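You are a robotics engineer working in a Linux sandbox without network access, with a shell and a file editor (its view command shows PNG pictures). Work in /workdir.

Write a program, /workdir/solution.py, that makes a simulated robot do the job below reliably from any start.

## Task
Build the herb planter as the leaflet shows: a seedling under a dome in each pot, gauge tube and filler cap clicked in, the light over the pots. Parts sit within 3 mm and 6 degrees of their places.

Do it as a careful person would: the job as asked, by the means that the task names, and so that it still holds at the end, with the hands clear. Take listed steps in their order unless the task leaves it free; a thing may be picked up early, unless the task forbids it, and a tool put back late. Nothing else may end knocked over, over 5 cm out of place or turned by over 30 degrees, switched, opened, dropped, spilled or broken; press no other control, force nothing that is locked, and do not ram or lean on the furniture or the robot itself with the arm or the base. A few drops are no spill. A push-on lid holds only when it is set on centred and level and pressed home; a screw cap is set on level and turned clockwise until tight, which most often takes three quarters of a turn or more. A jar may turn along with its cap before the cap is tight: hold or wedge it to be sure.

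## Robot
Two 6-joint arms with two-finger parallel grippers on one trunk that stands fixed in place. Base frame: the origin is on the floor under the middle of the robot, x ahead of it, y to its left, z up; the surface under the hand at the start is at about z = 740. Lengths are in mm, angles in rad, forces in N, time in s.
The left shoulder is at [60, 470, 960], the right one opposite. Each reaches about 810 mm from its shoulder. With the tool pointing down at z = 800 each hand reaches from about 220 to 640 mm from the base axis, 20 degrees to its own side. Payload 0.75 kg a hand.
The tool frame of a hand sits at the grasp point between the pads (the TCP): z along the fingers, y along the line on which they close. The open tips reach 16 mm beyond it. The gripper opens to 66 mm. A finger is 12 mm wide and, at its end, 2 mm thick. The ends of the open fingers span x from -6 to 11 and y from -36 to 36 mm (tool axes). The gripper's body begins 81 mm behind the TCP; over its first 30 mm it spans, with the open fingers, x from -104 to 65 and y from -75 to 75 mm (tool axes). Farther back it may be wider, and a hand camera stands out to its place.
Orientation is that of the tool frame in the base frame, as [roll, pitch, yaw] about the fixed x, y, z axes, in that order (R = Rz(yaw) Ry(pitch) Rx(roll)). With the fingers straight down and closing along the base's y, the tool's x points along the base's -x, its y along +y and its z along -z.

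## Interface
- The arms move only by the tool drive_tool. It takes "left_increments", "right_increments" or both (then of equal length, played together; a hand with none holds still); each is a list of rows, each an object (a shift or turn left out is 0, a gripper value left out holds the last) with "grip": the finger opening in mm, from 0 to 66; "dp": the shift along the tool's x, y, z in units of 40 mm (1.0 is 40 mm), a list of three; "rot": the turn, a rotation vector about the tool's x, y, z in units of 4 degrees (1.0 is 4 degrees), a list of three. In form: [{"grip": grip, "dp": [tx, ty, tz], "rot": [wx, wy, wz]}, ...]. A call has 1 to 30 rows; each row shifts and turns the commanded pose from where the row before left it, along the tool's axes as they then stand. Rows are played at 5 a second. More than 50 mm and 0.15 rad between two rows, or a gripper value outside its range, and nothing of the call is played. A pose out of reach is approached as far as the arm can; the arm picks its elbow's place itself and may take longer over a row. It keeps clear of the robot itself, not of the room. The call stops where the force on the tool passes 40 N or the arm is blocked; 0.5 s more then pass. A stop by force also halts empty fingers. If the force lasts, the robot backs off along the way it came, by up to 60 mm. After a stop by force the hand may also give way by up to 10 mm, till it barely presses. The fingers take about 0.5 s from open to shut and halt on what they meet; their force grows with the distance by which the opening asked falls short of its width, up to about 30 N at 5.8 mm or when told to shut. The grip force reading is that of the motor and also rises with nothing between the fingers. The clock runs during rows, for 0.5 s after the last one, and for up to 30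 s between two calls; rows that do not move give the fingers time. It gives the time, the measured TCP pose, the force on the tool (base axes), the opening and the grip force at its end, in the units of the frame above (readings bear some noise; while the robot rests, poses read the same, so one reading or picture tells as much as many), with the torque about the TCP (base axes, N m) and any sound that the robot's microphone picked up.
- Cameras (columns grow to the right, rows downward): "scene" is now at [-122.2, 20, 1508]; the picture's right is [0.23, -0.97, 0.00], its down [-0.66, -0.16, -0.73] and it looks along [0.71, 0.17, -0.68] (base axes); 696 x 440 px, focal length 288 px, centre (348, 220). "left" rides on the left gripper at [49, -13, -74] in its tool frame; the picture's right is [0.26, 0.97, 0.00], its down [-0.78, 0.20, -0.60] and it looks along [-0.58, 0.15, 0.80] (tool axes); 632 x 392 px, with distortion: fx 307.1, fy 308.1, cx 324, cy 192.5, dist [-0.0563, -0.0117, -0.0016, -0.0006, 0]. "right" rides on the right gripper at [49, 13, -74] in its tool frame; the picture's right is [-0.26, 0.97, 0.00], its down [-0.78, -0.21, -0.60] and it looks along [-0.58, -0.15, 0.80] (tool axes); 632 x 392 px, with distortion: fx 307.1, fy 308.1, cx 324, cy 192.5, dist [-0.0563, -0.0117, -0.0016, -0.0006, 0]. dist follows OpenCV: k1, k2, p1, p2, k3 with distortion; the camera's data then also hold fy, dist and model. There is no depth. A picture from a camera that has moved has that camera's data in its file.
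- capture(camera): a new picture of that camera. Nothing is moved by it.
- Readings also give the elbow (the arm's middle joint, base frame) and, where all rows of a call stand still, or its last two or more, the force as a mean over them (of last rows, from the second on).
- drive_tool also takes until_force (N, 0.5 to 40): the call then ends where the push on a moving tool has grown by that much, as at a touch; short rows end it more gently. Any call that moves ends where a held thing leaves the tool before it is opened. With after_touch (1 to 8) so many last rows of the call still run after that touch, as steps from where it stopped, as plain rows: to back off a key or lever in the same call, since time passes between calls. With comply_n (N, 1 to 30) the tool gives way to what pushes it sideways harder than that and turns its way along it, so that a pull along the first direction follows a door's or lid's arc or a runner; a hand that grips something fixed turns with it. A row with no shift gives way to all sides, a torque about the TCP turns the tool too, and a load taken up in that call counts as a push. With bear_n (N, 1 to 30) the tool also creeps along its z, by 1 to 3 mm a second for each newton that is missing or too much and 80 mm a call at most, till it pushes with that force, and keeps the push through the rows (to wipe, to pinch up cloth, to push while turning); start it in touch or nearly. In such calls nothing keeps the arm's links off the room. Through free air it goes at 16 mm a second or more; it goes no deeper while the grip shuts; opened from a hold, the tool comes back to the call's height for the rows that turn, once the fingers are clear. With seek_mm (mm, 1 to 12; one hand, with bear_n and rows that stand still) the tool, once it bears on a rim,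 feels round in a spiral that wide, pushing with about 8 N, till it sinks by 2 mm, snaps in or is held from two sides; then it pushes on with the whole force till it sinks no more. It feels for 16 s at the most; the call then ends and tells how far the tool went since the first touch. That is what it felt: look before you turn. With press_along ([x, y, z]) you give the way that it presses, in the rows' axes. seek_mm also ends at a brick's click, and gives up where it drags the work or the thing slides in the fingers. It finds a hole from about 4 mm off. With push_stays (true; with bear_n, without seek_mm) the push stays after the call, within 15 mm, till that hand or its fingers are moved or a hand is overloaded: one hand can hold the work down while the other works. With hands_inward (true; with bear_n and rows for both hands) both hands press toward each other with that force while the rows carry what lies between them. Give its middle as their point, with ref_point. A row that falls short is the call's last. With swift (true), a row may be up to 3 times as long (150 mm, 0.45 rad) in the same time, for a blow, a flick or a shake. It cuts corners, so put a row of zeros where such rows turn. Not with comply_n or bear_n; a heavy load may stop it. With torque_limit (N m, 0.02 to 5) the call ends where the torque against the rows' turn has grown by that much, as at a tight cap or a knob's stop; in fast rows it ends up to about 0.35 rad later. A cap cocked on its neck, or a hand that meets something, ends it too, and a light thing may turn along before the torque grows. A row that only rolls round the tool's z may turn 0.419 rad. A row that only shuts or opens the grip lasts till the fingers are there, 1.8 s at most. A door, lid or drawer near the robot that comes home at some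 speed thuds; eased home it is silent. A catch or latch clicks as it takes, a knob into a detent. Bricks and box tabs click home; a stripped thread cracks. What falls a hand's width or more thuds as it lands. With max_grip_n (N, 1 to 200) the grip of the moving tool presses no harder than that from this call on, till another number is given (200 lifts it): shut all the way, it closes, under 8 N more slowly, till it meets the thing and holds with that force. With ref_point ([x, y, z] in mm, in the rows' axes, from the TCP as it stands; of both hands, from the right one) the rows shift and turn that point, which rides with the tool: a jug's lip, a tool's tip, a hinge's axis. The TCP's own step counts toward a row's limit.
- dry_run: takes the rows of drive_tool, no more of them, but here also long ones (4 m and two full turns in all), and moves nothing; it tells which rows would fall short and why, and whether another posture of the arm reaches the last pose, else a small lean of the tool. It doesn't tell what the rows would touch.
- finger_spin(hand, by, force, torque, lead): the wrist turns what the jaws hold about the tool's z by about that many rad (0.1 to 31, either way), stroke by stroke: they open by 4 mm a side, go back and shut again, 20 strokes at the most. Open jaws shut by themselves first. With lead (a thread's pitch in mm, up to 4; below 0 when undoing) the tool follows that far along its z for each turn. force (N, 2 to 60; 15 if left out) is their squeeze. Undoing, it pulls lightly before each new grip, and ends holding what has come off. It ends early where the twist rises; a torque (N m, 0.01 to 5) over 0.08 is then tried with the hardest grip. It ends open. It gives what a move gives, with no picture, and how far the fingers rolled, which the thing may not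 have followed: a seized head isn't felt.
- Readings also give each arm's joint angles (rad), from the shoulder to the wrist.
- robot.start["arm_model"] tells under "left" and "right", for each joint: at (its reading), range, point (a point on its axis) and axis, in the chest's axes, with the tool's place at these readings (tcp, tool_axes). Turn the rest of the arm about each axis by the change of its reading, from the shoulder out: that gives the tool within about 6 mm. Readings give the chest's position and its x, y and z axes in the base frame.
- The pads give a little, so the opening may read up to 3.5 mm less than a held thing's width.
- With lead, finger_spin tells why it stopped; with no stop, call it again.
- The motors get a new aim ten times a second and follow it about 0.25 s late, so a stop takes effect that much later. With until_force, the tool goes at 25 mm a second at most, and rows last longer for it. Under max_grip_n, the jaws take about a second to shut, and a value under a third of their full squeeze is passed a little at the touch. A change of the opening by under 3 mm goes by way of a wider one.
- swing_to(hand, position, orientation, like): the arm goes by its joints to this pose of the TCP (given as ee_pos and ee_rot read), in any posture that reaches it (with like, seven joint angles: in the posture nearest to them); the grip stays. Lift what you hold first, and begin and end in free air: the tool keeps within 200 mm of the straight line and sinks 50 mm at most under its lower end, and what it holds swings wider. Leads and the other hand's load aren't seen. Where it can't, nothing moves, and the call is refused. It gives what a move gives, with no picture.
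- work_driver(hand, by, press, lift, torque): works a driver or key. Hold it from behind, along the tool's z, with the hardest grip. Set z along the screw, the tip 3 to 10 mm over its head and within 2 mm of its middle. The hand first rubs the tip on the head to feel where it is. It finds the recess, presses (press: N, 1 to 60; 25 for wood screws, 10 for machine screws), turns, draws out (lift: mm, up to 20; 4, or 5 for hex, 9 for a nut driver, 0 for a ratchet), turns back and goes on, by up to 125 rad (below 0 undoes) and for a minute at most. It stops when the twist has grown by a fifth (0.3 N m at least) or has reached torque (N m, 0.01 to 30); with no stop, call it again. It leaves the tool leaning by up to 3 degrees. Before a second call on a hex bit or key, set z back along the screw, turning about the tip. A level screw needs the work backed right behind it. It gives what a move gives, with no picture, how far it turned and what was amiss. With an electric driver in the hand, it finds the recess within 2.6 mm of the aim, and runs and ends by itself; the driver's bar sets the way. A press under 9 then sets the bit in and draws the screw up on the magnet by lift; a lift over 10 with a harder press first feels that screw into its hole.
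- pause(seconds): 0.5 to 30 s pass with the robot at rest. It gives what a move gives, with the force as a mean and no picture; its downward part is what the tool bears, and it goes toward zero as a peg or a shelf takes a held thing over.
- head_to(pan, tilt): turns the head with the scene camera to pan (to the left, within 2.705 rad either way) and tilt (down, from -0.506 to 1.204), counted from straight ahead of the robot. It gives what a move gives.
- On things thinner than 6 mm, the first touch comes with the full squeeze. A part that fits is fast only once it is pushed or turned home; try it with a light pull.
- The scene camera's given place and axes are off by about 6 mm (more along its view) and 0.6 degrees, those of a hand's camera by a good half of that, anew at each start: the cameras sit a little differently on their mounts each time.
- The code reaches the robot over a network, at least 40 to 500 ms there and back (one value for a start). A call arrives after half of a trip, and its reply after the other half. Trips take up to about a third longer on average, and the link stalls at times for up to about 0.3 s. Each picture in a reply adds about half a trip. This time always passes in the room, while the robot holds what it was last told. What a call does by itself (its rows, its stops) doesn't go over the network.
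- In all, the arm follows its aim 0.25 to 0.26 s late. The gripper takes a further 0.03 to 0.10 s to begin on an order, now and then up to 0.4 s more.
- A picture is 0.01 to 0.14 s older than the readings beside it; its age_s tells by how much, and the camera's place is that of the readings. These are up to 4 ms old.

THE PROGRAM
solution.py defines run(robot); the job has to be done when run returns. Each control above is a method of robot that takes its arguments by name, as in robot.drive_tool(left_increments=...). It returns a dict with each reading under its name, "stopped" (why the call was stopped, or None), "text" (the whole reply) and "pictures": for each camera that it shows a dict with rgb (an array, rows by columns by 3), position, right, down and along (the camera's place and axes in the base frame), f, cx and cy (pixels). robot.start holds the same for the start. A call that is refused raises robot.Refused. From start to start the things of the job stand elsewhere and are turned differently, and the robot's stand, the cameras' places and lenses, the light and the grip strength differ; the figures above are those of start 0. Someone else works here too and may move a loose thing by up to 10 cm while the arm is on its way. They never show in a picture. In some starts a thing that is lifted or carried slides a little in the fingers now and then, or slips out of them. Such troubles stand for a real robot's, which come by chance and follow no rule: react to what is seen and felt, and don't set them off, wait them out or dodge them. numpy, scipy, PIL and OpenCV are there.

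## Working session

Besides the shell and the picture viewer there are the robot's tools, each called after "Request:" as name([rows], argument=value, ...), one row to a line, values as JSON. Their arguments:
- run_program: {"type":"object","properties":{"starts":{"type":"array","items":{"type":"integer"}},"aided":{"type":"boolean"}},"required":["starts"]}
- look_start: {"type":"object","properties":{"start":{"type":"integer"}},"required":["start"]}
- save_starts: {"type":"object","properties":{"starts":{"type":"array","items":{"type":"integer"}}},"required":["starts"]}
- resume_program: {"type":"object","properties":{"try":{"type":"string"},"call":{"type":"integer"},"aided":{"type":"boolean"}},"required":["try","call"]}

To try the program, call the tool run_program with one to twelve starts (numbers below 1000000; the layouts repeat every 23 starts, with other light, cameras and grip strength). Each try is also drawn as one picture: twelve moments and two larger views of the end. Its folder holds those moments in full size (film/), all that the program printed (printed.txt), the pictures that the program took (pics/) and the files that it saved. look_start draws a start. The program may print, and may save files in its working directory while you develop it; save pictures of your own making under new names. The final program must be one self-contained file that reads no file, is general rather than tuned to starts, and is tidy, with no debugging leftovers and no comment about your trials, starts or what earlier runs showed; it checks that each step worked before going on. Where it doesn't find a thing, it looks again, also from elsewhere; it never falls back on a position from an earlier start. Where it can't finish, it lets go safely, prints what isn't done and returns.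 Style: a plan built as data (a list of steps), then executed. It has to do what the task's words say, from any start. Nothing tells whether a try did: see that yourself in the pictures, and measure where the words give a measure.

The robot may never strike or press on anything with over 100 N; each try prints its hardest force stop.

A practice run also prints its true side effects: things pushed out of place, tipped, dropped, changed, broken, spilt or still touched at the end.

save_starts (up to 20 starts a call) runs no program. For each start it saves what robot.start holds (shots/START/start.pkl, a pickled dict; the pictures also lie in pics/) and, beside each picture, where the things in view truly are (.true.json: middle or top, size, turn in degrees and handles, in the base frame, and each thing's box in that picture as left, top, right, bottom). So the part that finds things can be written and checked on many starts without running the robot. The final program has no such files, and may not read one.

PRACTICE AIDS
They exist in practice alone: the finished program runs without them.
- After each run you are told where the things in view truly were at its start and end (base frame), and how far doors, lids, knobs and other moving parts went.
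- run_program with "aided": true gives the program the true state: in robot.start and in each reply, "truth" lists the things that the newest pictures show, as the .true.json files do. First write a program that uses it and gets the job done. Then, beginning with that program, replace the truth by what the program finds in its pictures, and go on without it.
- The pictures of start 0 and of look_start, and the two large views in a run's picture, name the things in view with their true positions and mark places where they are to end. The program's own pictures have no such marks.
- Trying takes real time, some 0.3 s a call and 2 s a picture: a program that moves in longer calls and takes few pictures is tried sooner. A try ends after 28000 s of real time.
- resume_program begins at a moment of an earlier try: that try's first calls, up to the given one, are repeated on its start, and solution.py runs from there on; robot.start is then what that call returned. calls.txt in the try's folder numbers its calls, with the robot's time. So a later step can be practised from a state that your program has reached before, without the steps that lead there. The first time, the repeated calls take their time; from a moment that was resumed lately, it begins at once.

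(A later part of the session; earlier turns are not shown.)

```bash
cd /workdir/dev; cat src/00_head.py src/10_geometry.py src/20_shapes.py src/25_parts.py
```

```text
"""Builds the herb planter of the leaflet with two arms.

The robot surveys the table, calibrates its arms on what it sees, and then works through PLAN.
Every part is a small solid model that is fitted to the edges in the hand cameras' pictures: before
it is gripped, while it is held, and after it is set down. Lengths are in mm and angles in rad.
"""
import contextlib
import copy
import functools
import itertools
import math
import re
from collections import namedtuple

import cv2
import numpy as np
from scipy import ndimage
from scipy.spatial.transform import Rotation

cv2.setNumThreads(1)

DEG = math.pi / 180
TABLE = 740.0
UP = np.array([0.0, 0.0, 1.0])


class Trouble(Exception):
    """Something did not go as planned, so the step has to be taken up anew."""
# ---------------------------------------------------------------- geometry

def turn(vector):
    return cv2.Rodrigues(np.asarray(vector, float))[0]


def turn_of(rotation):
    return Rotation.from_matrix(rotation[:3, :3]).as_rotvec()


def frame(position=(0, 0, 0), rotation=None):
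    pose = np.eye(4)
    pose[:3, 3] = position
    if rotation is not None:
        pose[:3, :3] = rotation
    return pose


def turned(x=0.0, y=0.0, z=0.0):
    return frame(rotation=turn((x, y, z)))


def upright(x, y, z, yaw=0.0):
    return frame((x, y, z), turn((0, 0, yaw)))


def raised(pose, height):
    return frame((0, 0, height)) @ pose


def invert(pose):
    return frame(-pose[:3, 3] @ pose[:3, :3], pose[:3, :3].T)


def carry(pose, points):
    return np.asarray(points) @ pose[:3, :3].T + pose[:3, 3]


def motion(step):
    """The pose for a small step: a rotation vector and a shift."""
    return frame(step[3:6], turn(step[:3]))


def motions(steps):
    poses = np.tile(np.eye(4), (len(steps), 1, 1))
    poses[:, :3, :3] = Rotation.from_rotvec(steps[:, :3]).as_matrix()
    poses[:, :3, 3] = steps[:, 3:6]
    return poses


def step_of(pose):
    return np.r_[turn_of(pose), pose[:3, 3]]


def adjoint(pose):
    """Takes a small step from the pose's axes to the base axes."""
    rotation, result = pose[:3, :3], np.zeros((6, 6))
    result[:3, :3] = result[3:, 3:] = rotation
    result[3:, :3] = np.cross(pose[:3, 3], rotation.T).T
    return result


def yaw_of(pose):
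    return math.atan2(pose[1, 0], pose[0, 0])


def tilt_of(pose):
    return math.acos(np.clip(pose[2, 2], -1, 1))


def wrapped(angle, period=2 * math.pi):
    return (angle + period / 2) % period - period / 2


def length(vector):
    return float(np.linalg.norm(vector))


def lattice(*axes):
    return np.stack(np.meshgrid(*axes, indexing="ij"), -1).reshape(-1, len(axes)).astype(float)
# ---------------------------------------------------------------- solid models

class Prism(namedtuple("Prism", "z0 z1 r0 r1 x y hx hy hole")):
    """An upright rectangle of half sides hx, hy, grown by a radius that runs from r0 to r1."""

    def distance(self, points):
        z = points[..., 2]
        qx, qy = np.abs(points[..., 0] - self.x) - self.hx, np.abs(points[..., 1] - self.y) - self.hy
        side = np.hypot(np.maximum(qx, 0), np.maximum(qy, 0)) + np.minimum(np.maximum(qx, qy), 0)
        side -= self.r0 + (self.r1 - self.r0) * np.clip((z - self.z0) / (self.z1 - self.z0), 0, 1)
        if self.hole:
            return np.maximum(side, self.z0 - z)
        end = np.maximum(self.z0 - z, z - self.z1)
        return np.hypot(np.maximum(side, 0), np.maximum(end, 0)) + np.minimum(np.maximum(side, end), 0)

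    def ring(self, z, radius):
        """Points round the outline at one height, with the stretch of edge that each stands for."""
        spacing = float(np.clip((max(self.hx, self.hy) + radius) / 8, 2.0, 7.0))
        points, spans = [], []
        for k, (sx, sy) in enumerate(((1, 1), (-1, 1), (-1, -1), (1, -1))):
            corner = np.array([self.x + sx * self.hx, self.y + sy * self.hy])
            count = round(radius * math.pi / 2 / spacing)
            for angle in (k + (np.arange(count) + 0.5) / max(count, 1)) * math.pi / 2:
                out = np.array([math.cos(angle), math.sin(angle)])
                points.append(corner + radius * out)
                spans.append(np.array([-out[1], out[0]]) * radius * math.pi / 2 / count)
            out = np.array([math.cos((k + 1) * math.pi / 2), math.sin((k + 1) * math.pi / 2)])
            side = np.array([-out[1], out[0]]) * 2 * (self.hy if k % 2 else self.hx)
            count = round(length(side) / spacing)
            for share in (np.arange(count) + 0.5) / max(count, 1):
                points.append(corner + radius * out + share * side)
                spans.append(side / count)
        return np.c_[points, np.full(len(points), z)], np.c_[spans, np.zeros(len(spans))]

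    def sides(self, eye):
        """Points on the upright edges, or on the contour lines, as seen from the eye."""
        height = self.z1 - self.z0
        count = max(1, round(height / 4))
        shares = (np.arange(count)[:, None] + 0.5) / count
        signs = ((1, 1), (-1, 1), (-1, -1), (1, -1)) if self.hx or self.hy else ((0, 0),)
        for sx, sy in signs:
            corner = np.array([self.x + sx * self.hx, self.y + sy * self.hy])
            outs = [np.zeros(2)]
            if self.r1:
                way = eye[:2] - corner
                ratio = (self.r0 + (self.r1 - self.r0) * (eye[2] - self.z0) / height) / max(length(way), 1e-6)
                angles = [math.atan2(way[1], way[0]) + s * math.acos(ratio) for s in (1, -1) if abs(ratio) < 1]
                outs = [np.array([math.cos(a), math.sin(a)]) for a in angles]
            for out in outs:
                if out[0] * sx >= 0 and out[1] * sy >= 0:
                    line = np.r_[(self.r1 - self.r0) * out, height]
                    yield np.r_[corner + self.r0 * out, self.z0] + shares * line, np.tile(line / count, (count, 1))


def disc(z0, z1, r0, r1=None, at=(0, 0), hole=False):
    return Prism(z0, z1, r0, r0 if r1 is None else r1, *at, 0, 0, hole)


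def block(z0, z1, hx, hy, corner=0, at=(0, 0), hole=False):
    return Prism(z0, z1, corner, corner, *at, hx - corner, hy - corner, hole)


class Shape:
    """A part, standing on z = 0: prisms added or cut out in turn, and marks of known colour.

    sharp is the share of its edges that pictures show, grain the step of a search for it, and period
    the turn in degrees after which it looks the same. Hidden prisms are obstacles without clear edges.
    """

    def __init__(self, name, prisms, marks, sharp=0.87, grain=3.0, period=360, clear=False, hidden=(), lines=()):
        self.name, self.drawn, self.prisms = name, list(prisms), list(prisms) + list(hidden)
        self.sharp, self.grain, self.period, self.clear = sharp, grain, period * DEG, clear
        self.marks = [(colour, np.array(points, float)) for colour, points in marks]
        solids = [p for p in self.prisms if not p.hole]
        reach = np.array([[p.hx + max(p.r0, p.r1), p.hy + max(p.r0, p.r1)] for p in solids])
        middles = np.array([[p.x, p.y] for p in solids])
        self.low = np.r_[(middles - reach).min(0), min(p.z0 for p in solids)]
        self.high = np.r_[(middles + reach).max(0), max(p.z1 for p in solids)]
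        self.middle = (self.low + self.high) / 2
        self.radius = length(self.high - self.middle)
        self.round = not any(p.hx or p.hy or p.x or p.y for p in self.drawn)
        rings = [p.ring(z, r) for p in self.drawn for z, r in ((p.z0, p.r0), (p.z1, p.r1))]
        rings += [disc(0, 1, r).ring(z, r) for z, r in lines]
        points, spans = (np.vstack(part) for part in zip(*rings))
        keep = np.zeros(len(points), bool)
        keep[np.unique(points.round(1), axis=0, return_index=True)[1]] = True
        keep &= np.abs(self.distance(points)) < 0.3
        self.ring_points, self.ring_spans = points[keep], spans[keep]

    def distance(self, points):
        result = np.full(points.shape[:-1], np.inf)
        for prism in self.prisms:
            own = prism.distance(points)
            result = np.maximum(result, -own) if prism.hole else np.minimum(result, own)
        return result

    def blocks(self, points, eye, depth=0.3):
        """Which of the points the shape hides from the eye, all in its own frame."""
        ways = eye - points
        spans = np.linalg.norm(ways, axis=1)
        ways = ways / spans[:, None] + 1e-9
        a, b = (self.low - points) / ways, (self.high - points) / ways
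        gone, end = np.maximum(np.minimum(a, b).max(1), 0), np.minimum(np.maximum(a, b).min(1), spans)
        hidden, live, least = np.zeros(len(points), bool), np.flatnonzero(gone < end), 0.7
        while len(live):
            gap = self.distance(points[live] + gone[live, None] * ways[live])
            hidden[live[gap < -depth]] = True
            gone[live] += np.maximum(gap, least)
            live, least = live[(gap >= -depth) & (gone[live] < end[live])], least * 1.15
        return hidden

    def edges(self, eye):
        """Points on the edges that the shape shows to the eye, and the stretch of edge at each."""
        parts = [(self.ring_points, self.ring_spans)] + [side for p in self.drawn for side in p.sides(eye)]
        points, spans = (np.vstack(part) for part in zip(*parts))
        if self.clear:
            return points, spans
        shown = ~self.blocks(points, eye) & (self.distance(points) < 0.3)
        return points[shown], spans[shown]

    def skin(self):
        """Points spread over the surface, for collision checks."""
        rings = []
        for p in (p for p in self.prisms if not p.hole):
            for share in np.linspace(0, 1, 2 + int((p.z1 - p.z0) / 18)):
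                rings.append(p.ring(p.z0 + share * (p.z1 - p.z0), p.r0 + share * (p.r1 - p.r0))[0][::3])
        return np.vstack(rings)

    def stances(self):
        """The attitudes in which the shape can rest on a table, standing first."""
        angles = np.arange(0, 361) * 0.5 * DEG
        ways = np.array([np.sin(angles), 0 * angles, -np.cos(angles)])
        depths = (self.skin @ ways).max(0)
        heights = depths - self.skin.mean(0) @ ways
        resting = np.flatnonzero(heights == ndimage.minimum_filter1d(heights, 25, mode="mirror"))
        return [frame((-self.middle[2] * ways[0, i], 0, depths[i])) @ turned(y=angles[i]) for i in resting]


def circle(z, radius, count=6, at=(0, 0)):
    angles = np.arange(count) * 2 * math.pi / count
    return np.c_[at[0] + radius * np.cos(angles), at[1] + radius * np.sin(angles), np.full(count, z)]


def border(z, hx, hy):
    return block(0, 1, hx, hy).ring(z, 0)[0][::5]
# ---------------------------------------------------------------- the parts

HOLES = [(x, -22.0) for x in (-108.0, -36.0, 36.0, 108.0)]
GAUGE, FILLER, SOCKET = (112.0, 38.0), (-112.0, 38.0), (0.0, 40.0)
PLATE = 14.0

TROUGH = Shape(
    "trough",
    [block(0, 60, 149.9, 63.9, 8), block(4.3, 60, 147.1, 61.1, 5.2, hole=True),
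     disc(4.3, 42.5, 12.3, at=GAUGE), disc(4.3, 42.5, 9.4, at=GAUGE, hole=True)],
    [("green", np.r_[border(8, 140, 54), border(54, 145, 59)])], sharp=0.8, grain=18)
DECK = Shape(
    "deck",
    [block(9.5, PLATE, 150, 64, 9), *(disc(9.5, PLATE, 21.25, at=at, hole=True) for at in HOLES),
     disc(PLATE, 20.1, 12.8, at=GAUGE), disc(9.5, 20.1, 9.4, at=GAUGE, hole=True),
     disc(PLATE, 20.1, 16.3, at=FILLER), disc(9.5, 20.1, 12.85, at=FILLER, hole=True),
     block(PLATE, 38.5, 12.7, 12.7, at=SOCKET), block(PLATE, 38.5, 8.35, 8.35, at=SOCKET, hole=True)],
    [("white", np.r_[lattice(np.linspace(-140, 140, 9), (-54, 10), [PLATE]), lattice((-70, -40, 40, 70), (36, 54), [PLATE])]),
     ("not white", np.vstack([circle(PLATE - 2, 9, 3, at) for at in HOLES]))], grain=13)
POT = Shape(
    "pot",
    [disc(0, 42.7, 15.2, 20.9), disc(42.7, 53, 24.7), disc(2, 46, 13.5, 18.8, hole=True), disc(46, 53, 21.85, hole=True)],
    [("dark", np.r_[circle(8, 12), circle(30, 15), circle(48, 20)])], sharp=0.68, grain=4)
SEEDLING = Shape(
    "seedling", [disc(0, 56.3, 13.4, 16.2)],
    [("dark", np.r_[circle(6, 9), circle(25, 11)]), ("green", circle(67, 4))], grain=4, hidden=[disc(64, 71, 9)])
DOME = Shape(
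    "dome", [disc(0, 30.1, 20.8, 21.4), disc(30.1, 42.7, 21.4, 9.65)], [("pale", circle(20, 12))], clear=True)
TUBE = Shape(
    "gauge tube", [disc(0, 7.6, 8.9), disc(7.6, 10.1, 11.95), disc(10.1, 59.2, 8.5)],
    [("pale", np.r_[circle(9, 8, 4), circle(57, 3, 3)])], sharp=0.72,
    lines=[(z + side, 8.55) for z in (28.6, 40.6, 52.6) for side in (-0.5, 0.5)])
CAP = Shape("filler cap", [disc(0, 8, 12.2), disc(8, 18.3, 17.2)], [("orange", np.r_[circle(15, 13), circle(15, 4, 3)])])
FLOAT = Shape(
    "float", [disc(0, 23.3, 8.65), disc(23.3, 88.3, 2.75)],
    [("red", lattice([0], [0], np.linspace(44, 84, 6))), ("pale", circle(10, 4, 4))])
POST = Shape("post", [block(0, 130, 8, 8)], [("pale", lattice([0], [0], np.linspace(10, 125, 8)))], grain=4, period=90)
LAMP = Shape(
    "lamp",
    [block(0, 26.5, 12.8, 12.8), block(3, 13.1, 8.9, 17.3, at=(0, -30)), block(0, 13, 109.8, 14.75, at=(0, -62))],
    [("white", np.r_[lattice(np.linspace(-100, 100, 9), [-62], [13]), lattice([0], (-40, -26), [13]), circle(26, 6, 4)]),
     ("not white", lattice((-90, -50, 50, 90), (-90, -32), [0]))], grain=10)
TRAY = Shape(
    "tray", [block(0, 11.8, 161.8, 128.5, 12.4), block(4, 11.8, 159.8, 126.5, 10.4, hole=True)],
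    [("not blue", border(8, 148, 115)), ("blue", border(0, 176, 143))], sharp=0.62, grain=18, period=180)
LEAFLET = Shape(
    "leaflet", [block(0, 301, 0.4, 210.8)],
    [("not blue", lattice([0], np.linspace(-195, 195, 7), (15, 60))), ("not dark", lattice([0], np.linspace(0, -195, 6), [280])),
     ("blue", np.r_[lattice([0], (-230, 230), (15, 50, 90)), lattice([-20], np.linspace(-195, 195, 6), [-14])])],
    grain=14, period=70, hidden=[block(0, 296, 25, 205, at=(25, 0))])
LEAFLET.stances = [raised(turned(y=30 * DEG), 4.7)]
DECK.stances = TROUGH.stances = LAMP.stances = TRAY.stances = [np.eye(4)]
STOCK = {TROUGH: 1, LEAFLET: 1, DECK: 1, LAMP: 1, TRAY: 2, POT: 4, SEEDLING: 4, CAP: 1, FLOAT: 1, POST: 1, DOME: 4, TUBE: 1}
```

```bash
cd /workdir/dev; cat src/30_kinematics.py src/40_vision.py
```

```text
# ---------------------------------------------------------------- kinematics

SHOULDER = {"left": np.array([60.0, 470.0, 960.0]), "right": np.array([60.0, -470.0, 960.0])}
SENSE = {"left": -1, "right": 1}
UPPER_ARM, FOREARM, HAND = np.array([60.0, 0.0, 300.0]), 300.0, 199.8
DOWN = frame(rotation=np.diag([-1.0, 1.0, -1.0]))


def tool_pose(position, heading, tilt=0.0):
    """The fingers point down, leaning by tilt toward the heading; the camera rides at the rear."""
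    return upright(*position, heading) @ turned(y=-tilt) @ DOWN


def forward(side, joints):
    """The tool's pose, and each joint's axis as a unit step in the base frame."""
    links = (SHOULDER[side], 0 * UP, UPPER_ARM, FOREARM * UP, 0 * UP, 0 * UP)
    roll, pitch = SENSE[side] * UP, np.array([0.0, 1.0, 0.0])
    pose, axes = np.eye(4), []
    for link, axis, angle in zip(links, (roll, pitch, pitch, roll, pitch, roll), joints):
        pose = pose @ frame(link, turn(axis * angle))
        way = pose[:3, :3] @ axis
        axes.append(np.r_[way, np.cross(pose[:3, 3], way)])
    return pose @ frame(HAND * UP), np.array(axes).T


def inverse(side, poses):
    """Joint angles (elbow up, wrist bent down) for one pose or an array of them."""
    wrist = poses[..., :3, 3] - HAND * poses[..., :3, 2] - SHOULDER[side]
    span, upper = np.linalg.norm(wrist, axis=-1), length(UPPER_ARM)
    waist = np.arctan2(wrist[..., 1], wrist[..., 0])
    lean = np.arctan2(np.hypot(wrist[..., 0], wrist[..., 1]), wrist[..., 2])
    first = lean - np.arccos(np.clip((upper**2 + span**2 - FOREARM**2) / (2 * upper * span), -1, 1))
    second = lean + np.arccos(np.clip((FOREARM**2 + span**2 - upper**2) / (2 * FOREARM * span), -1, 1))
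    shoulder = first - math.atan2(UPPER_ARM[0], UPPER_ARM[2])
    cw, sw, cs, ss = np.cos(waist), np.sin(waist), np.cos(second), np.sin(second)
    forearm = np.stack([np.stack(row, -1) for row in ((cw * cs, sw * cs, -ss), (-sw, cw, 0 * cw), (cw * ss, sw * ss, cs))], -2)
    rest, sense = forearm @ poses[..., :3, :3], SENSE[side]
    return np.stack([sense * waist, shoulder, second - shoulder, sense * np.arctan2(rest[..., 1, 2], rest[..., 0, 2]),
                     np.arccos(np.clip(rest[..., 2, 2], -1, 1)), sense * np.arctan2(rest[..., 2, 1], -rest[..., 2, 0])], -1)


class Calibration:
    """How an arm truly differs from its readings: joint offsets, sag, and how it and its camera are mounted."""

    SPREAD = np.r_[np.array([1.2, 0.5, 0.5, 2.5, 2.5, 2.5, 0.3, 0.4, 0.2]) * DEG,
                   [0.35 * DEG] * 3, 5.0, 3.0, 2.0, [0.15 * DEG] * 3, [0.3] * 3]

    def __init__(self, side, given_mount):
        self.side, self.values, self.stand = side, np.zeros(len(self.SPREAD)), frame(SHOULDER[side])
        self.given_mount = self.seen_mount = given_mount

    @property
    def mount(self):
        return self.seen_mount @ motion(self.values[15:])

    def basis(self, reading):
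        """The joint angles at a read pose, and how the offsets and the sag add to each."""
        joints = inverse(self.side, reading)
        elbow = joints[1] + math.atan2(UPPER_ARM[0], UPPER_ARM[2])
        out = reading[:2, 2] @ (math.cos(joints[0]), SENSE[self.side] * math.sin(joints[0]))
        fore = math.sin(joints[1] + joints[2])
        basis = np.eye(6, 9)
        basis[1, 6] = math.sin(elbow) + 0.7 * fore + 0.2 * out - 1.3
        basis[2, 7] = fore + 0.3 * out - 0.9
        basis[4, 8] = out
        return joints, basis

    def true_pose(self, reading):
        joints, basis = self.basis(reading)
        bent = forward(self.side, joints + basis @ self.values[:9])[0] @ invert(forward(self.side, joints)[0])
        return self.stand @ motion(self.values[9:15]) @ invert(self.stand) @ bent @ reading

    def reading_for(self, pose):
        reading = pose
        for _ in range(4):
            reading = pose @ invert(self.true_pose(reading)) @ reading
        return reading

    def slopes(self, reading, camera):
        """How the camera's pose moves with each of the values."""
        joints, basis = self.basis(reading)
        return np.c_[forward(self.side, joints + basis @ self.values[:9])[1] @ basis, adjoint(self.stand), adjoint(camera)]
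# ---------------------------------------------------------------- pictures

# One finger's hull: x, distance from the gripping plane, z in the tool's axes; and its three plain edges.
FINGER = np.array([(-0.32, -0.73, 12.74), (9.92, -0.58, 13.0), (9.15, 1.25, 13.0), (-22.9, 5.4, -51), (23.0, 28.6, -53.5),
                   (26, 6, -51), (-23, 28, -53), (21, 30, -76), (-21, 30, -76), (21, 7, -76), (-21, 7, -76)])
FINGER_EDGES = ((0, 3, 0.05, 0.7, 16), (0, 1, 0.2, 0.8, 5), (2, 4, 0.05, 0.6, 16))


def finger_corners(gap):
    return [(FINGER + (0, gap / 2, 0)) * (1, sign, 1) for sign in (1, -1)]


class Fingers:
    """The open fingers as a shape in the tool's axes."""

    clear, marks, middle, radius = False, (), np.zeros(3), 60.0

    def __init__(self, gap):
        lines = [(corners[a], corners[b] - corners[a], np.linspace(*shares)[:, None])
                 for corners in finger_corners(gap) for a, b, *shares in FINGER_EDGES]
        self.points = np.vstack([start + shares * way for start, way, shares in lines])
        self.spans = np.vstack([(shares[1] - shares[0] + 0 * shares) * way for _, way, shares in lines])

    def edges(self, eye):
        return self.points, self.spans


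class Thing:
    def __init__(self, shape, pose):
        self.shape, self.pose = shape, pose

    @property
    def middle(self):
        return carry(self.pose, self.shape.middle)

    def distance(self, points):
        return self.shape.distance(carry(invert(self.pose), points))

    def hides(self, points, eye):
        back = invert(self.pose)
        return self.shape.blocks(carry(back, points), carry(back, eye), 0.6)


def ramp(values, low, high):
    return np.clip((values - low) / (high - low), 0, 1)


def balanced(rgb):
    """A picture's log colours, freed of exposure and colour cast by the blue of the table."""
    logs = np.log(cv2.GaussianBlur(rgb.astype(np.float32), (0, 0), 0.8) + 8)
    where = lattice([1], np.linspace(-0.6, 0.6, rgb.shape[0]), np.linspace(-1, 1, rgb.shape[1])).astype(np.float32)
    some, colours = where[::13], logs.reshape(-1, 3)[::13]
    cast = np.array([[0.2] * 3, [0.0] * 3, [0.0] * 3])
    for _ in range(4):
        red, green, blue = (colours - some @ cast).T
        table = (blue - red > 0.28) & (np.abs(green - (red + blue) / 2) < 0.12) & (green > 4.0)
        if table.sum() > 400:
            spots, excess = some[table], colours[table] - (4.35, 4.61, 4.83)
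            light = excess.mean(1, keepdims=True)
            cast = np.linalg.solve(spots.T @ spots + np.diag([0, 50, 50]), spots.T @ (excess - light))
            cast[0] += np.median(light)
    return logs - (where @ cast.astype(np.float32)).reshape(logs.shape)


def colours_of(rgb):
    """How well each pixel matches each named colour, from 0 to 255."""
    red, green, blue = balanced(rgb).transpose(2, 0, 1)
    light, tint, cool = (red + green + blue) / 3, green - (red + blue) / 2, blue - red
    plain = ramp(np.abs(cool), 0.4, 0.25) * ramp(tint, 0.16, 0.1)
    matches = {
        "green": ramp(tint, 0.14, 0.24) * ramp(green - red, 0, 0.06) * ramp(light, 2.8, 3.2),
        "blue": ramp(cool, 0.2, 0.35) * ramp(light, 3.0, 3.4) * ramp(tint, 0.2, 0.12),
        "white": plain * ramp(light, 4.9, 5.2),
        "pale": plain * ramp(light, 4.0, 4.4),
        "dark": ramp(light, 3.9, 3.4) * ramp(tint, 0.25, 0.15),
        "orange": ramp(-cool, 0.45, 0.7) * ramp(tint, 0.04, 0.12) * ramp(light, 4.1, 4.5),
        "red": ramp(red - green, 0.3, 0.55) * ramp(red, 3.9, 4.3),
    }
    return {name: (255 * match).astype(np.uint8) for name, match in matches.items()}


class View:
    """One picture, with the camera's pose as the calibration corrects it."""

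    def __init__(self, picture, calibration=None, gap=66.0):
        left, _, right = np.linalg.svd(np.array([picture["right"], picture["down"], picture["along"]], float).T)
        self.given = frame(picture["position"], left @ right)
        self.focal = np.array([picture["f"], picture.get("fy", picture["f"])])
        self.centre = np.array([picture["cx"], picture["cy"]])
        self.lens = np.array(picture.get("dist", np.zeros(5)), float)
        self.rgb = np.asarray(picture["rgb"], np.uint8)
        self.calibration, self.gap = calibration, gap
        self.reading = calibration and self.given @ invert(calibration.given_mount)
        self.slack = np.zeros(6)
        self.spread = np.repeat((0.07 * DEG, 0.4) if calibration else (0.8 * DEG, 8.0), 3)
        self.layers = {}
        self.update()

    def update(self):
        if self.calibration:
            self.tool = self.calibration.true_pose(self.reading)
            self.pose = self.tool @ self.calibration.mount @ motion(self.slack)
        else:
            self.pose = self.given @ motion(self.slack)
        self.eye = self.pose[:3, 3]

    def pixels(self, local):
        """Where points given in the camera's axes show; far outside if they are not in front."""
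        depth = np.maximum(local[..., 2], 1e-3)
        x, y = local[..., 0] / depth, local[..., 1] / depth
        k1, k2, p1, p2, _ = self.lens.tolist()
        x, y = np.clip(x, -50, 50), np.clip(y, -50, 50)
        r2 = np.minimum(x * x + y * y, 2.2)
        gain = 1 + r2 * (k1 + r2 * k2) + 2 * (p1 * y + p2 * x) * (r2 < 2.2)
        return np.stack([(x * gain + p2 * r2) * float(self.focal[0]) + float(self.centre[0]),
                         (y * gain + p1 * r2) * float(self.focal[1]) + float(self.centre[1])], -1)

    def project(self, points):
        return self.pixels((points - self.eye) @ self.pose[:3, :3])

    def layer(self, name):
        """The open area, the smoothed picture, a colour's match or, for a blur, the edges' directions."""
        if name not in self.layers:
            if name == "open":
                self.layers[name] = self.open_area()
            elif name == "smooth":
                self.layers[name] = cv2.GaussianBlur(self.rgb.astype(np.uint16) * 64, (0, 0), 0.6)
            elif isinstance(name, str):
                self.layers.update(colours_of(self.rgb))
            else:
                self.layers[name] = self.edge_field(name)
        return self.layers[name]

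    def edge_field(self, blur):
        smooth = cv2.GaussianBlur(self.rgb.astype(np.float32), (0, 0), 0.8)
        gx, gy = (cv2.Sobel(smooth, cv2.CV_32F, *order, scale=0.125) for order in ((1, 0), (0, 1)))
        xx, yy, xy = (gx * gx).sum(2), (gy * gy).sum(2), (gx * gy).sum(2)
        field = np.dstack([xx - yy, 2 * xy]) / (xx + yy + 16)[..., None] * self.layer("open")[..., None]
        return np.rint(127 * cv2.GaussianBlur(field, (0, 0), blur)).astype(np.int8)

    def open_area(self):
        """1 where the picture shows the room, 0 on the fingers and at the border."""
        area = np.zeros(self.rgb.shape[:2], np.uint8)
        area[3:-3, 3:-3] = 1
        if self.calibration:
            to_camera = invert(self.calibration.mount)
            for corners in finger_corners(self.gap):
                between = np.linspace(0, 1, 9)[:, None, None, None]
                local = carry(to_camera, (corners[:, None] * between + corners * (1 - between)).reshape(-1, 3))
                hull = cv2.convexHull(np.rint(self.pixels(local[local[:, 2] > 8])).astype(np.int32))
                cv2.fillConvexPoly(area, hull, 0)
                cv2.polylines(area, [hull], True, 0, 7)
        return area

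    def unexplained(self, things):
        """The open area without what the known things cover."""
        area = self.layer("open").copy()
        for thing in things:
            local = carry(invert(self.pose) @ thing.pose, thing.shape.skin)
            if self.faces(thing) and (local[:, 2] > 20).any():
                hull = cv2.convexHull(np.rint(self.pixels(local[local[:, 2] > 20])).astype(np.int32))
                cv2.fillConvexPoly(area, hull, 0)
                cv2.polylines(area, [hull], True, 0, 3)
        return area

    def look_up(self, name, pixels):
        layer = self.layer(name) if isinstance(name, (str, float)) else name
        columns = np.clip(pixels[..., 0] + 0.5, 0, layer.shape[1] - 1).astype(np.intp)
        rows = np.clip(pixels[..., 1] + 0.5, 0, layer.shape[0] - 1).astype(np.intp)
        return layer[rows, columns]

    def shows(self, points, others=()):
        """Which points lie in the open part of the picture and behind none of the other things."""
        shown = self.look_up("open", self.project(points)) > 0
        for other in others:
            if other.shape.clear or not shown.any():
                continue
            ways, middle = points - self.eye, other.middle - self.eye
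            along = np.clip(ways @ middle / (ways * ways).sum(1), 0, 1)
            near = np.flatnonzero(shown & (np.linalg.norm(along[:, None] * ways - middle, axis=1) < other.shape.radius))
            if len(near):
                shown[near] = ~other.hides(points[near], self.eye)
        return shown

    def weight(self, point):
        """How much this picture counts for what stands at a point."""
        return min(1.0, 400 / length(point - self.eye)) ** 2 if self.calibration else 0.3

    def faces(self, thing):
        """Whether any of the thing may be in the picture."""
        local = carry(invert(self.pose), thing.middle)
        return bool((np.abs(local[:2]) - local[2] * np.array([1.2, 0.75]) < 1.6 * thing.shape.radius).all())

    def find_edges(self, pixels, normals, reach):
        """For each pixel, the way along its normal to the likeliest edge, and whether there is one."""
        ways = np.arange(-reach - 1.5, reach + 1.6, 0.5)
        spots = (pixels[:, None] + ways[:, None] * normals[:, None]).astype(np.float32)
        aside = (normals[:, None, ::-1] * (1, -1)).astype(np.float32)
        profile = sum(cv2.remap(self.layer("smooth"), spots + k * aside, None, cv2.INTER_LINEAR) for k in (-1, 0, 1)) / np.float32(192)
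        slope = np.linalg.norm(profile[:, 4:] - profile[:, :-4] + 2 * (profile[:, 3:-1] - profile[:, 1:-3]), axis=2) / 4
        before, peak, after, ways = slope[:, :-2], slope[:, 1:-1], slope[:, 2:], ways[3:-3]
        merit = peak / (peak + 8) * np.exp(-(ways / reach) ** 2) * ((peak >= before) & (peak > after) & (peak > 2.5))
        pick = np.arange(len(pixels)), merit.argmax(1)
        bend = np.minimum(before[pick] - 2 * peak[pick] + after[pick], -1e-6)
        found = ways[pick[1]] + 0.25 * np.clip((before[pick] - after[pick]) / bend, -1, 1)
        return found, (merit[pick] > 0) * np.minimum(peak[pick] / 8, 1)

    def forget(self):
        self.layers.clear()


# ---------------------------------------------------------------- fitting models to pictures

class Outline:
    """The edges of one thing that one view shows, and where the picture has them."""

    def __init__(self, view, thing, scene):
        self.view, self.thing = view, thing
        points, spans = thing.shape.edges(carry(invert(thing.pose), view.eye))
        shown = view.shows(carry(thing.pose, points), [other for other in scene if other is not thing])
        self.points, self.spans = points[shown], spans[shown]

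    def near(self, point, reach):
        close = np.linalg.norm(self.points - point, axis=1) < reach
        self.points, self.spans = self.points[close], self.spans[close]
        return self

    def trace(self):
        """Where the edges should show, with their normals and weights."""
        pixels = self.view.project(carry(self.thing.pose, self.points))
        along = (self.view.project(carry(self.thing.pose, self.points + 0.1 * self.spans)) - pixels) * 10
        stretch = np.linalg.norm(along, axis=1) + 1e-9
        self.normals, self.weights = along[:, ::-1] * (1, -1) / stretch[:, None], np.minimum(stretch / 5, 1)
        return pixels

    def measure(self, reach):
        pixels = self.trace()
        way, self.strength = self.view.find_edges(pixels, self.normals, reach)
        self.found = pixels + way[:, None] * self.normals
        return self

    def doubt(self, point):
        """How unsure these edges would leave the place of a point of the thing, in mm."""
        self.trace()
        slopes = (self.slopes() @ adjoint(frame(point)))[:, 2:] * (0.01, 1, 1, 1)
        matrix = slopes.T @ (self.weights[:, None] * slopes) / (1 + self.weights.sum() / 80)
        return math.sqrt(np.trace(np.linalg.inv(matrix + np.diag([0.02, 0.02, 0.02, 1.0]))[:3, :3]))

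    def misses(self):
        return ((self.found - self.view.project(carry(self.thing.pose, self.points))) * self.normals).sum(1)

    def slopes(self):
        """How far each edge moves in the picture with a small step of the thing, in the base frame."""
        points = carry(self.thing.pose, self.points)
        pixels = self.view.project(points[:, None] + np.r_[np.zeros((1, 3)), 0.1 * np.eye(3)])
        shifts = ((pixels[:, 1:] - pixels[:, :1]) * self.normals[:, None]).sum(2) * 10
        return np.c_[np.cross(points, shifts), shifts]

    def equations(self, scale):
        misses, slopes = self.misses(), self.slopes()
        weights = self.weights * self.strength / (1 + (misses / scale) ** 2) ** 2 / scale**2
        weights /= 1 + self.weights.sum() / 80
        return slopes.T @ (weights[:, None] * slopes), slopes.T @ (weights * misses)

    def support(self):
        """How much edge lies where the model has it, and how much there should be."""
        return np.array([self.weights @ ((self.strength > 0) & (np.abs(self.misses()) < 1.1)), self.weights.sum()])


class Fit:
    """A thing's pose as a step from a first guess, with its spread in the axes of an anchor."""

    def __init__(self, thing, spread, anchor=None):
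        self.thing, self.guess, self.spread = thing, thing.pose, np.array(spread, float)
        self.anchor = frame(thing.pose[:3, 3]) if anchor is None else anchor
        self.step, self.doubt, self.agreed, self.seen = np.zeros(6), self.spread, 0.0, 0.0

    def update(self):
        self.thing.pose = self.anchor @ motion(self.step) @ invert(self.anchor) @ self.guess

    def slopes(self):
        return adjoint(self.anchor @ frame(self.step[3:]))

    @property
    def support(self):
        return self.agreed / max(self.seen, 1e-6)

    @property
    def rating(self):
        """About 1 where the pictures show the thing as they should, and less where they show little of it."""
        return self.agreed / (self.seen + 3) / self.thing.shape.sharp


def spread_of(shift, height, tilt, yaw):
    return np.array([tilt * DEG, tilt * DEG, yaw * DEG, shift, shift, height])


def adjust(views, fits, scene, reaches=(5, 3, 2), calibrate=False):
    """Moves the things, and with calibrate the cameras too, till the models' edges lie on the pictures'."""
    unknowns = {id(fit): (fit.step, fit.spread) for fit in fits}
    for view in views if calibrate else ():
        unknowns[id(view)] = (view.slack, view.spread)
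        if view.calibration:
            unknowns[id(view.calibration)] = (view.calibration.values, Calibration.SPREAD)
    ends = np.cumsum([len(values) for values, _ in unknowns.values()])
    places = {key: np.arange(end - len(unknowns[key][0]), end) for key, end in zip(unknowns, ends)}
    firmness = np.concatenate([spread for _, spread in unknowns.values()]) ** -2.0
    for index, reach in enumerate(reaches):
        if index in (0, len(reaches) - 1):
            outlines = [(fit, Outline(view, fit.thing, scene)) for view in views for fit in fits if view.faces(fit.thing)]
            outlines = [(fit, outline) for fit, outline in outlines if len(outline.points) > 3]
        for _, outline in outlines:
            outline.measure(reach)
        for _ in range(3):
            matrix, pull = np.diag(firmness), -firmness * np.concatenate([values for values, _ in unknowns.values()])
            cameras = {view: camera_slopes(view) for view in views} if calibrate else {}
            for fit, outline in outlines:
                terms = [(id(fit), fit.slopes())] + cameras.get(outline.view, [])
                place, slopes = np.concatenate([places[key] for key, _ in terms]), np.hstack([s for _, s in terms])
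                own_matrix, own_pull = outline.equations(0.4 * reach)
                matrix[np.ix_(place, place)] += slopes.T @ own_matrix @ slopes
                pull[place] += slopes.T @ own_pull
            change = np.linalg.solve(matrix, pull)
            for key, (values, _) in unknowns.items():
                values += change[places[key]]
            for item in fits + list(cameras):
                item.update()
    doubts = np.sqrt(np.diag(np.linalg.inv(matrix)))
    for fit in fits:
        fit.doubt = doubts[places[id(fit)]]
        fit.agreed, fit.seen = sum((outline.support() for owner, outline in outlines if owner is fit), np.zeros(2))
    return outlines


def camera_slopes(view):
    terms = [(id(view), -adjoint(view.pose))]
    if view.calibration:
        terms.append((id(view.calibration), -view.calibration.slopes(view.reading, view.pose)))
    return terms
```

```bash
cd /workdir/dev; cat src/50_search.py src/60_world.py
```

```text
# ---------------------------------------------------------------- searching pictures

class Template:
    """A thing's edges and colour marks in one view, to be tried at many poses near its own."""

    def __init__(self, view, thing, area=None, scene=(), most=60):
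        self.view, self.shape, self.pose = view, thing.shape, thing.pose
        self.area, self.most = view.layer("open") if area is None else area, most
        self.others = [other for other in scene if other is not thing and not other.shape.clear]
        self.marks = [(colour, carry(thing.pose, marks)) for colour, marks in thing.shape.marks]
        self.weight = view.weight(thing.middle)

    def edges(self):
        """Points spread evenly over the edges in the picture, and twice the angle of each one's normal."""
        view = self.view
        points, spans = self.shape.edges(carry(invert(self.pose), view.eye))
        points, spans = carry(self.pose, points), spans @ self.pose[:3, :3].T
        along = (view.project(points + 0.1 * spans) - view.project(points)) * 10
        stretch = np.minimum(np.linalg.norm(along, axis=1), 40) + 1e-9
        for other in self.others:
            stretch[other.hides(points, view.eye)] = 1e-9
        picks = np.searchsorted(np.cumsum(stretch), (np.arange(self.most) + 0.5) / self.most * stretch.sum())
        angles = 2 * np.arctan2(along[picks, 0], -along[picks, 1])
        return points[picks], np.c_[np.cos(angles), np.sin(angles)].astype(np.float32)

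    def pixels(self, points, moves):
        poses = (invert(self.view.pose) @ moves).astype(np.float32)
        return self.view.pixels(points.astype(np.float32) @ poses[:, :3, :3].transpose(0, 2, 1) + poses[:, None, :3, 3])

    def edge_score(self, moves, blur):
        """For each move, the agreement of the edges in view, and the share that is in view."""
        points, normals = self.edges
        pixels = self.pixels(points, moves)
        shown = self.view.look_up(self.area, pixels)
        agreement = (self.view.look_up(blur, pixels) * normals).sum(2) * (max(1.0, 0.6 * blur) / 127)
        return self.weight * np.array([(np.maximum(agreement, -0.1) * shown).mean(1), shown.mean(1)])

    def colour_score(self, moves):
        total = np.zeros((2, len(moves)))
        for colour, points in self.marks:
            pixels = self.pixels(points, moves)
            shown = self.view.look_up(self.area, pixels)
            match = self.view.look_up(colour.removeprefix("not "), pixels) / 255
            total += [((1 - match if colour.startswith("not ") else match) * shown).mean(1), shown.mean(1)]
        return self.weight * total / max(len(self.marks), 1)


def share(score):
    return score[0] / (score[1] + 0.06)


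def likeness(templates, moves, blur):
    return share(sum(t.edge_score(moves, blur) for t in templates)) + share(sum(t.colour_score(moves) for t in templates))


def climb(score, spread, rounds, count):
    """The best step that sampling finds, drawing ever closer round the best samples."""
    random, spread = np.random.default_rng(0), np.asarray(spread, float)
    middle, scatter = np.zeros(len(spread)), np.eye(len(spread))
    best = middle
    for index in range(rounds):
        draws = middle + random.normal(size=(count, len(spread))) @ np.linalg.cholesky(scatter).T
        draws[0] = best
        leaders = draws[np.argsort(-score(draws * spread, index / rounds))[:max(6, count // 12)]]
        scatter = 0.3 * scatter + 0.7 * (leaders - middle).T @ (leaders - middle) / len(leaders)
        middle, best = leaders.mean(0), leaders[0]
    return best * spread


def snap(fit, views, spread, areas=None, scene=()):
    """Moves a fit's thing to where it looks most like the pictures, within about the spread."""
    thing, free = fit.thing, np.flatnonzero(spread)
    templates = [Template(view, thing, areas and areas[view], scene) for view in views if view.faces(thing)]
    if not templates:
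        return 0.0
    anchor = fit.anchor @ motion(fit.step)

    def moves(steps):
        return anchor @ motions(steps @ np.eye(6)[free]) @ invert(anchor)

    def score(steps, progress):
        return likeness(templates, moves(steps), 3.0 if progress < 0.5 else 1.0) - 0.004 * ((steps / spread[free]) ** 2).sum(1)

    best = moves(climb(score, spread[free], 8, 50 * len(free))[None])
    fit.step[:] = step_of(invert(fit.anchor) @ best[0] @ anchor)
    fit.update()
    return float(likeness(templates, best, 1.0)[0])


def best_fit(thing, views, scene, spread, anchor=None):
    """Fits a thing from many starts within about the spread, as like edges side by side can trap a single fit."""
    guess, random, fits = thing.pose, np.random.default_rng(0), []
    stray = spread * (spread > np.repeat((0.4 * DEG, 1.2), 3))

    def merit(fit):
        return fit.rating - 0.01 * ((fit.step / spread) ** 2).sum()

    for index in range(20 if stray.any() else 1):
        thing.pose = guess
        fit = Fit(thing, spread, anchor)
        if index in (1, 2):
            snap(fit, views, 0.5 * index * stray, scene=scene)
        elif index:
            fit.step[:] = max(fits, key=merit).step + random.normal(size=6) * stray * random.uniform(0.1, 0.6)
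            fit.update()
        adjust(views, [fit], scene, (6, 4, 3, 2, 2))
        fits.append(fit)
        if index > 7 and max(fits, key=merit).rating > 1:
            break
    fit = max(fits, key=merit)
    fit.update()
    return fit


def scan(shape, stance, views, areas, spots, count):
    """The poses, in one stance and at one of the spots each, where the shape looks most like the pictures."""
    standing = abs(stance[2, 2]) > 0.99
    period = shape.period if stance is shape.stances[0] else 2 * math.pi
    yaws = [0.0] if standing and shape.round else np.arange(-period / 2, period / 2, 1.4 * shape.grain / shape.radius)
    scores = np.zeros((len(yaws), len(spots)))
    tiles = np.unique(np.floor(spots[:, :2] / (50 * shape.grain)), axis=0, return_inverse=True)[1].ravel()
    for members in (np.flatnonzero(tiles == tile) for tile in range(tiles.max() + 1)):
        middle = spots[members].mean(0)
        moves = motions(np.c_[np.zeros((len(members), 3)), spots[members] - middle])
        worth = {view: view.look_up(areas[view], view.project(spots[members] + 20 * UP)).mean() * view.weight(middle) for view in views}
        seeing = sorted((view for view in views if worth[view]), key=worth.get)[-6:]
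        for index, yaw in enumerate(yaws if seeing else ()):
            templates = [Template(view, Thing(shape, upright(*middle, yaw) @ stance), areas[view], most=36) for view in seeing]
            colour = share(sum(template.colour_score(moves) for template in templates))
            likely = colour > 0.5
            if likely.any():
                edges = sum(template.edge_score(moves[likely], 1.0 if shape.grain < 5 else 3.0) for template in templates)
                scores[index, members[likely]] = np.minimum(colour[likely], 0.85) + share(edges)
    best, poses = scores.max(0), []
    while len(poses) < count and best.max() > 0:
        index = best.argmax()
        poses.append(upright(*spots[index], yaws[scores[:, index].argmax()]) @ stance)
        best[np.linalg.norm(spots - spots[index], axis=1) < 4 * shape.grain] = 0
    return poses


def find_mount(views):
    """Finds where the camera sits on its hand from the fingers' outlines, which all its pictures share."""
    calibration, blend = views[0].calibration, copy.copy(views[0])
    blend.rgb = np.mean([view.rgb for view in views], 0).astype(np.uint8)
    blend.calibration, blend.given, blend.layers = None, calibration.given_mount, {}
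    blend.update()
    fingers, spread = Thing(Fingers(blend.gap), np.eye(4)), np.r_[[0.3 * DEG] * 3, 3.0, 3.0, 6.0]
    fit = Fit(fingers, spread, blend.pose)
    template = Template(blend, fingers)

    def score(steps, progress):
        moves = blend.pose @ motions(np.c_[0 * steps, steps]) @ invert(blend.pose)
        return template.edge_score(moves, 7.0 if progress < 0.5 else 3.0)[0]

    fit.step[3:] = climb(score, 1.3 * spread[3:], 8, 400)
    fit.update()
    adjust([blend], [fit], (), (8, 5, 3, 2, 2))
    if fit.support > 0.6:
        calibration.seen_mount = invert(fingers.pose) @ calibration.given_mount
    for view in views:
        view.forget()
        view.update()
    return fit.support


def align(views, things):
    """Finds an arm's errors roughly, so that its pictures agree with the things already known."""
    calibration = views[0].calibration
    templates = {view: [Template(view, thing, scene=things, most=50) for thing in things if view.faces(thing)] for view in views}
    slopes = {view: calibration.slopes(view.reading, view.pose) * Calibration.SPREAD for view in views}
    # The errors turn the hand by degrees, but shift its fingertips by millimetres only.
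    shifts = np.vstack([(adjoint(invert(view.tool)) @ slopes[view])[3:] for view in views]) / (5.0 * math.sqrt(len(views)))
    root = np.linalg.cholesky(np.linalg.inv(np.eye(shifts.shape[1]) + shifts.T @ shifts))
    slopes = {view: adjoint(invert(view.pose)) @ slopes[view] @ root for view in views}
    modes = np.linalg.svd(np.vstack([np.repeat((300, 1), 3)[:, None] * own for own in slopes.values()]))[2][:4].T
    spread = np.r_[[1.4] * 4, 13.0, 10.0]

    def score(steps, progress):
        total = -0.02 * ((steps / spread) ** 2).sum(1)
        for view, group in templates.items():
            moves = view.pose @ np.linalg.inv(motions(steps[:, :4] @ (slopes[view] @ modes).T)) @ invert(view.pose)
            moves[:, :2, 3] += steps[:, 4:]
            for template in group:
                matched, shown = template.colour_score(moves)
                total += matched - 0.6 * shown + template.edge_score(moves, 7.0 if progress < 0.6 else 3.0)[0]
        return total

    best = climb(score, spread, 12, 250)
    calibration.values += Calibration.SPREAD * (root @ modes @ best[:4])
    for view in views:
        view.update()
    return best[4:]
# ---------------------------------------------------------------- the things on the table

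SEEN, SURE = 0.55, 0.7
FLOORS = {TRAY: 4.0, TROUGH: 4.3, DECK: PLATE}


def resting(thing, shift):
    """How far a thing at rest may be from a guess at its pose."""
    height, tilt = (3.0, 2.0) if thing.shape in (DECK, LAMP, LEAFLET) or tilt_of(thing.pose) > 0.1 else (0.3, 0.1)
    return spread_of(shift, height, tilt, shift / thing.shape.radius / DEG)


class World:
    """The things whose poses are known, those that were lost, those built in by name, and the table's outline."""

    def __init__(self):
        self.things, self.lost, self.built, self.corners = [], [], {}, None

    def all(self, *shapes):
        return [thing for thing in self.things if thing.shape in shapes]

    def first(self, shape):
        return next(iter(self.all(shape)), None)

    def loose(self, *shapes):
        return [thing for thing in self.all(*shapes) if thing not in self.built.values()]

    @property
    def base(self):
        """The part by which the planter is best seen."""
        return self.built.get("deck") or self.built["trough"]

    def without(self, thing):
        return [other for other in self.things if other is not thing]

    def lose(self, thing):
        """Notes that a thing has to be looked for. The planter stays an obstacle meanwhile."""
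        self.lost.append(thing)
        if thing not in self.built.values():
            self.things = self.without(thing)

    def move(self, thing, pose):
        """Gives a thing a new pose. What is built moves as one."""
        change = motion(step_of(pose @ invert(thing.pose)))
        for other in self.built.values() if thing in self.built.values() else [thing]:
            other.pose = change @ other.pose

    def refit(self, views, thing, shift, least=15):
        """Fits a resting thing's place and turn to pictures, if they show at least so much of its edges."""
        before = thing.pose
        turning = 0.01 if thing.shape.round and tilt_of(before) < 0.2 else shift / thing.shape.radius / DEG
        fit = best_fit(thing, views, self.things, spread_of(shift, 1.0, 0.15, turning))
        fit.step[[0, 1, 5] if fit.rating > SEEN and fit.seen > least else slice(None)] = 0
        fit.update()
        after, thing.pose = thing.pose, before
        self.move(thing, after)
        return fit

    def find_table(self, view):
        xs, ys = np.arange(100, 1000, 4), np.arange(-1000, 1000, 4)
        spots = lattice(xs, ys, [TABLE])
        blue = ndimage.binary_opening(view.look_up("blue", view.project(spots)).reshape(len(xs), len(ys)) > 160, iterations=2)
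        labels = ndimage.label(ndimage.binary_dilation(blue, iterations=3))[0] * blue
        sizes = np.bincount(labels[blue])
        top = spots[(sizes > 0.05 * sizes.sum())[labels.ravel()], :2]
        self.corners = cv2.boxPoints(cv2.minAreaRect(top.astype(np.float32))).astype(float)

    def inland(self, points):
        """How far the points lie inside the table's edge."""
        sides = np.roll(self.corners, -1, 0) - self.corners
        normals = sides[:, ::-1] * (-1, 1) / np.linalg.norm(sides, axis=1)[:, None]
        return (points[..., :2] @ normals.T - (self.corners * normals).sum(1)).min(-1)

    def ground(self, spots):
        """The spots, each at the height of the table or of the highest floor that covers it."""
        spots = np.c_[spots[:, :2], np.full(len(spots), TABLE)]
        for thing in self.all(*FLOORS):
            inside = (np.abs(carry(invert(thing.pose), spots)[:, :2]) < thing.shape.high[:2]).all(1)
            spots[inside, 2] = np.maximum(spots[inside, 2], thing.pose[2, 3] + FLOORS[thing.shape])
        return spots

    def spots(self, grain, margin=0.0, near=None, reach=math.inf):
        """A grid of spots on the table, perhaps only those within reach of a point."""
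        spots = lattice(*(np.arange(low, high, grain) for low, high in zip(self.corners.min(0), self.corners.max(0))))
        spots = spots[self.inland(spots) > margin]
        return self.ground(spots if near is None else spots[np.linalg.norm(spots - near[:2], axis=1) < reach])

    def overlaps(self, thing):
        inner = carry(thing.pose, thing.shape.middle + 0.75 * (thing.shape.skin - thing.shape.middle))
        return any(other.distance(inner).min() < 0 or length(other.middle - thing.middle) < 25 for other in self.things
                   if other is not thing and (other.shape is TRAY) == (thing.shape is TRAY))

    def search(self, shape, views, count=1, fallen=False, near=None, reach=math.inf):
        """Adds up to count more things of one shape that the views show; fallen ones may lie anyhow, also on the planter."""
        spots = self.spots(shape.grain, 0.6 * (shape.high - shape.middle)[:2].min(), near, reach)
        floors = () if shape is TRAY else FLOORS if fallen else (TRAY,)
        solid = [thing for thing in self.things if thing.shape not in floors]
        for thing in solid if shape.grain < 5 else ():
            spots = spots[thing.distance(spots + 10 * UP) > 5]
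        areas = {view: view.unexplained(solid) for view in views}
        rated, found, step = [], [], 0.7 * shape.grain
        for stance in shape.stances[:None if fallen else 1] if len(spots) else ():
            for pose in scan(shape, stance, views, areas, spots, count + 7):
                thing = Thing(shape, pose)
                fit = Fit(thing, resting(thing, 2 * shape.grain))
                snap(fit, views, np.array([0, 0, step / shape.radius, step, step, 0]), areas)
                if not self.overlaps(fit.thing):
                    adjust(views, [fit], self.things, (4, 3, 2))
                    templates = [Template(view, fit.thing, areas[view]) for view in views]
                    rated.append((fit.rating + likeness(templates, np.eye(4)[None], 1.0)[0], fit))
        for _, fit in sorted(rated, key=lambda pair: -pair[0]):
            if fit.rating > SURE and len(found) < count and not self.overlaps(fit.thing):
                found.append(fit.thing)
                self.things.append(fit.thing)

    def refine(self, views, reaches, shift=3.0):
        """Fits the cameras and all things to each other."""
        fits = [Fit(thing, resting(thing, shift)) for thing in self.things]
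        adjust(views, fits, self.things, reaches, calibrate=True)
        return fits

    def turn_trough(self, views):
        """Settles at which end of the trough the float's well stands."""
        trough = self.first(TROUGH)
        poses, edges = (trough.pose, trough.pose @ turned(z=math.pi)), []
        for trough.pose in poses:
            outlines = [Outline(view, trough, self.things).near((*GAUGE, 42), 20) for view in views]
            edges.append(sum(outline.measure(2).support()[0] for outline in outlines if len(outline.points)))
        trough.pose = poses[int(np.argmax(edges))]

    def survey(self, overview, views):
        """Finds everything from the head's picture and the hands' pictures, calibrating the arms on the way."""
        self.find_table(overview)
        for shape in (TROUGH, LEAFLET, DECK, LAMP):
            self.search(shape, [overview])
        if not self.all(TROUGH):
            raise Trouble("the trough is not to be seen")
        shifts = []
        for calibration in dict.fromkeys(view.calibration for view in views):
            own = [view for view in views if view.calibration is calibration]
            find_mount(own)
            shifts.append(align(own, self.things))
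        move = frame((*np.mean(shifts, 0), 0))
        for thing in self.things:
            thing.pose = move @ thing.pose
        views = [overview, *views]
        overview.given = move @ overview.given
        overview.update()
        self.refine(views, (14, 10, 7, 5), 15.0)
        self.turn_trough(views)
        self.refine(views, (5, 4, 3), 10.0)
        self.find_table(overview)
        for group in ((TRAY,), (POT, SEEDLING), (CAP, FLOAT, POST, DOME, TUBE)):
            for shape in group:
                self.search(shape, views, STOCK[shape])
            fits = self.refine(views, (4, 3, 2))
        self.things = [fit.thing for fit in fits if fit.rating > SURE or fit.thing.shape is TROUGH]
        if self.missing():
            self.complete(views)
            self.refine(views, (4, 3, 2))
        if len(self.things) < sum(STOCK.values()) - 3:
            raise Trouble("several parts are not to be seen")
        self.built["trough"] = self.first(TROUGH)
        self.lost = [Thing(shape, self.base.pose) for shape in self.missing() if shape not in (TRAY, LEAFLET)]

    def missing(self):
        return [shape for shape, count in STOCK.items() if len(self.all(shape)) < count]

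    def complete(self, views, near=None, reach=math.inf):
        """Looks for what is missing, also lying down or upside down."""
        for shape in self.missing():
            self.search(shape, views, STOCK[shape] - len(self.all(shape)), True, near, reach)

    def find_seated(self, views):
        """Counts a lost part as built in if it has fallen into its seat."""
        for step in PLAN:
            if step.name not in self.built and step.on in self.built and step.shape in self.missing() and not step.clicks:
                thing = Thing(step.shape, self.built[step.on].pose @ step.seat)
                rating, sits = self.fit_seated(views, step, thing)
                if rating > SURE and sits:
                    self.things.append(thing)
                    self.built[step.name] = thing

    def fit_seated(self, views, step, thing, looseness=1.0):
        """Fits a part near its seat. Gives the rating, and whether the part sits there for all that the pictures show."""
        seat = thing.pose = min(self.built[step.on].pose @ step.seat @ turns_of(step.shape), key=lambda pose: length(pose - thing.pose))
        fit = best_fit(thing, views, self.things, looseness * spread_of(2, 2.5, 3, 2))
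        off = invert(seat) @ thing.pose
        sits = fit.seen < 20 or (fit.rating > SEEN and length(off[:3, 3]) < 3.5 and tilt_of(off) < 6.5 * DEG)
        if sits:
            thing.pose = seat
        return fit.rating, sits

    def find_planter(self, views):
        """Finds the planter again after it was moved, and tells whether the views show it."""
        base, rated = self.base, []
        before, areas = base.pose, {view: view.layer("open") for view in views}
        spots = self.spots(base.shape.grain / 2, near=base.middle, reach=140) * (1, 1, 0) + before[2, 3] * UP
        for pose in [before] + scan(base.shape, np.eye(4), views, areas, spots, 4):
            self.move(base, upright(*pose[:3, 3], yaw_of(before) + wrapped(yaw_of(pose) - yaw_of(before), math.pi)))
            rated.append((self.refit(views, base, 12.0).rating, base.pose))
        rating, pose = max(rated, key=lambda pair: pair[0])
        self.move(base, pose if rating > SEEN else before)
        return rating > SEEN

    def review(self, views, near=None, reach=math.inf):
        """Drops the loose things that the views do not show where they were, and looks for all that is lost."""
        if self.base in self.lost and self.find_planter(views):
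            self.lost = [thing for thing in self.lost if thing is not self.base]
        self.find_seated(views)
        fits = [Fit(thing, resting(thing, 3.0)) for thing in self.loose(*STOCK) if thing.shape not in (TRAY, LEAFLET)]
        adjust(views, fits, self.things, (4, 3, 2))
        for fit in fits:
            if fit.seen < 30 or fit.rating < SURE:
                fit.thing.pose = fit.guess
            if fit.seen > 30 and fit.rating < SEEN:
                self.lose(fit.thing)
        self.complete(views, near, reach)
        self.lost = [thing for thing in self.lost if thing is self.base or thing.shape in self.missing()]
```

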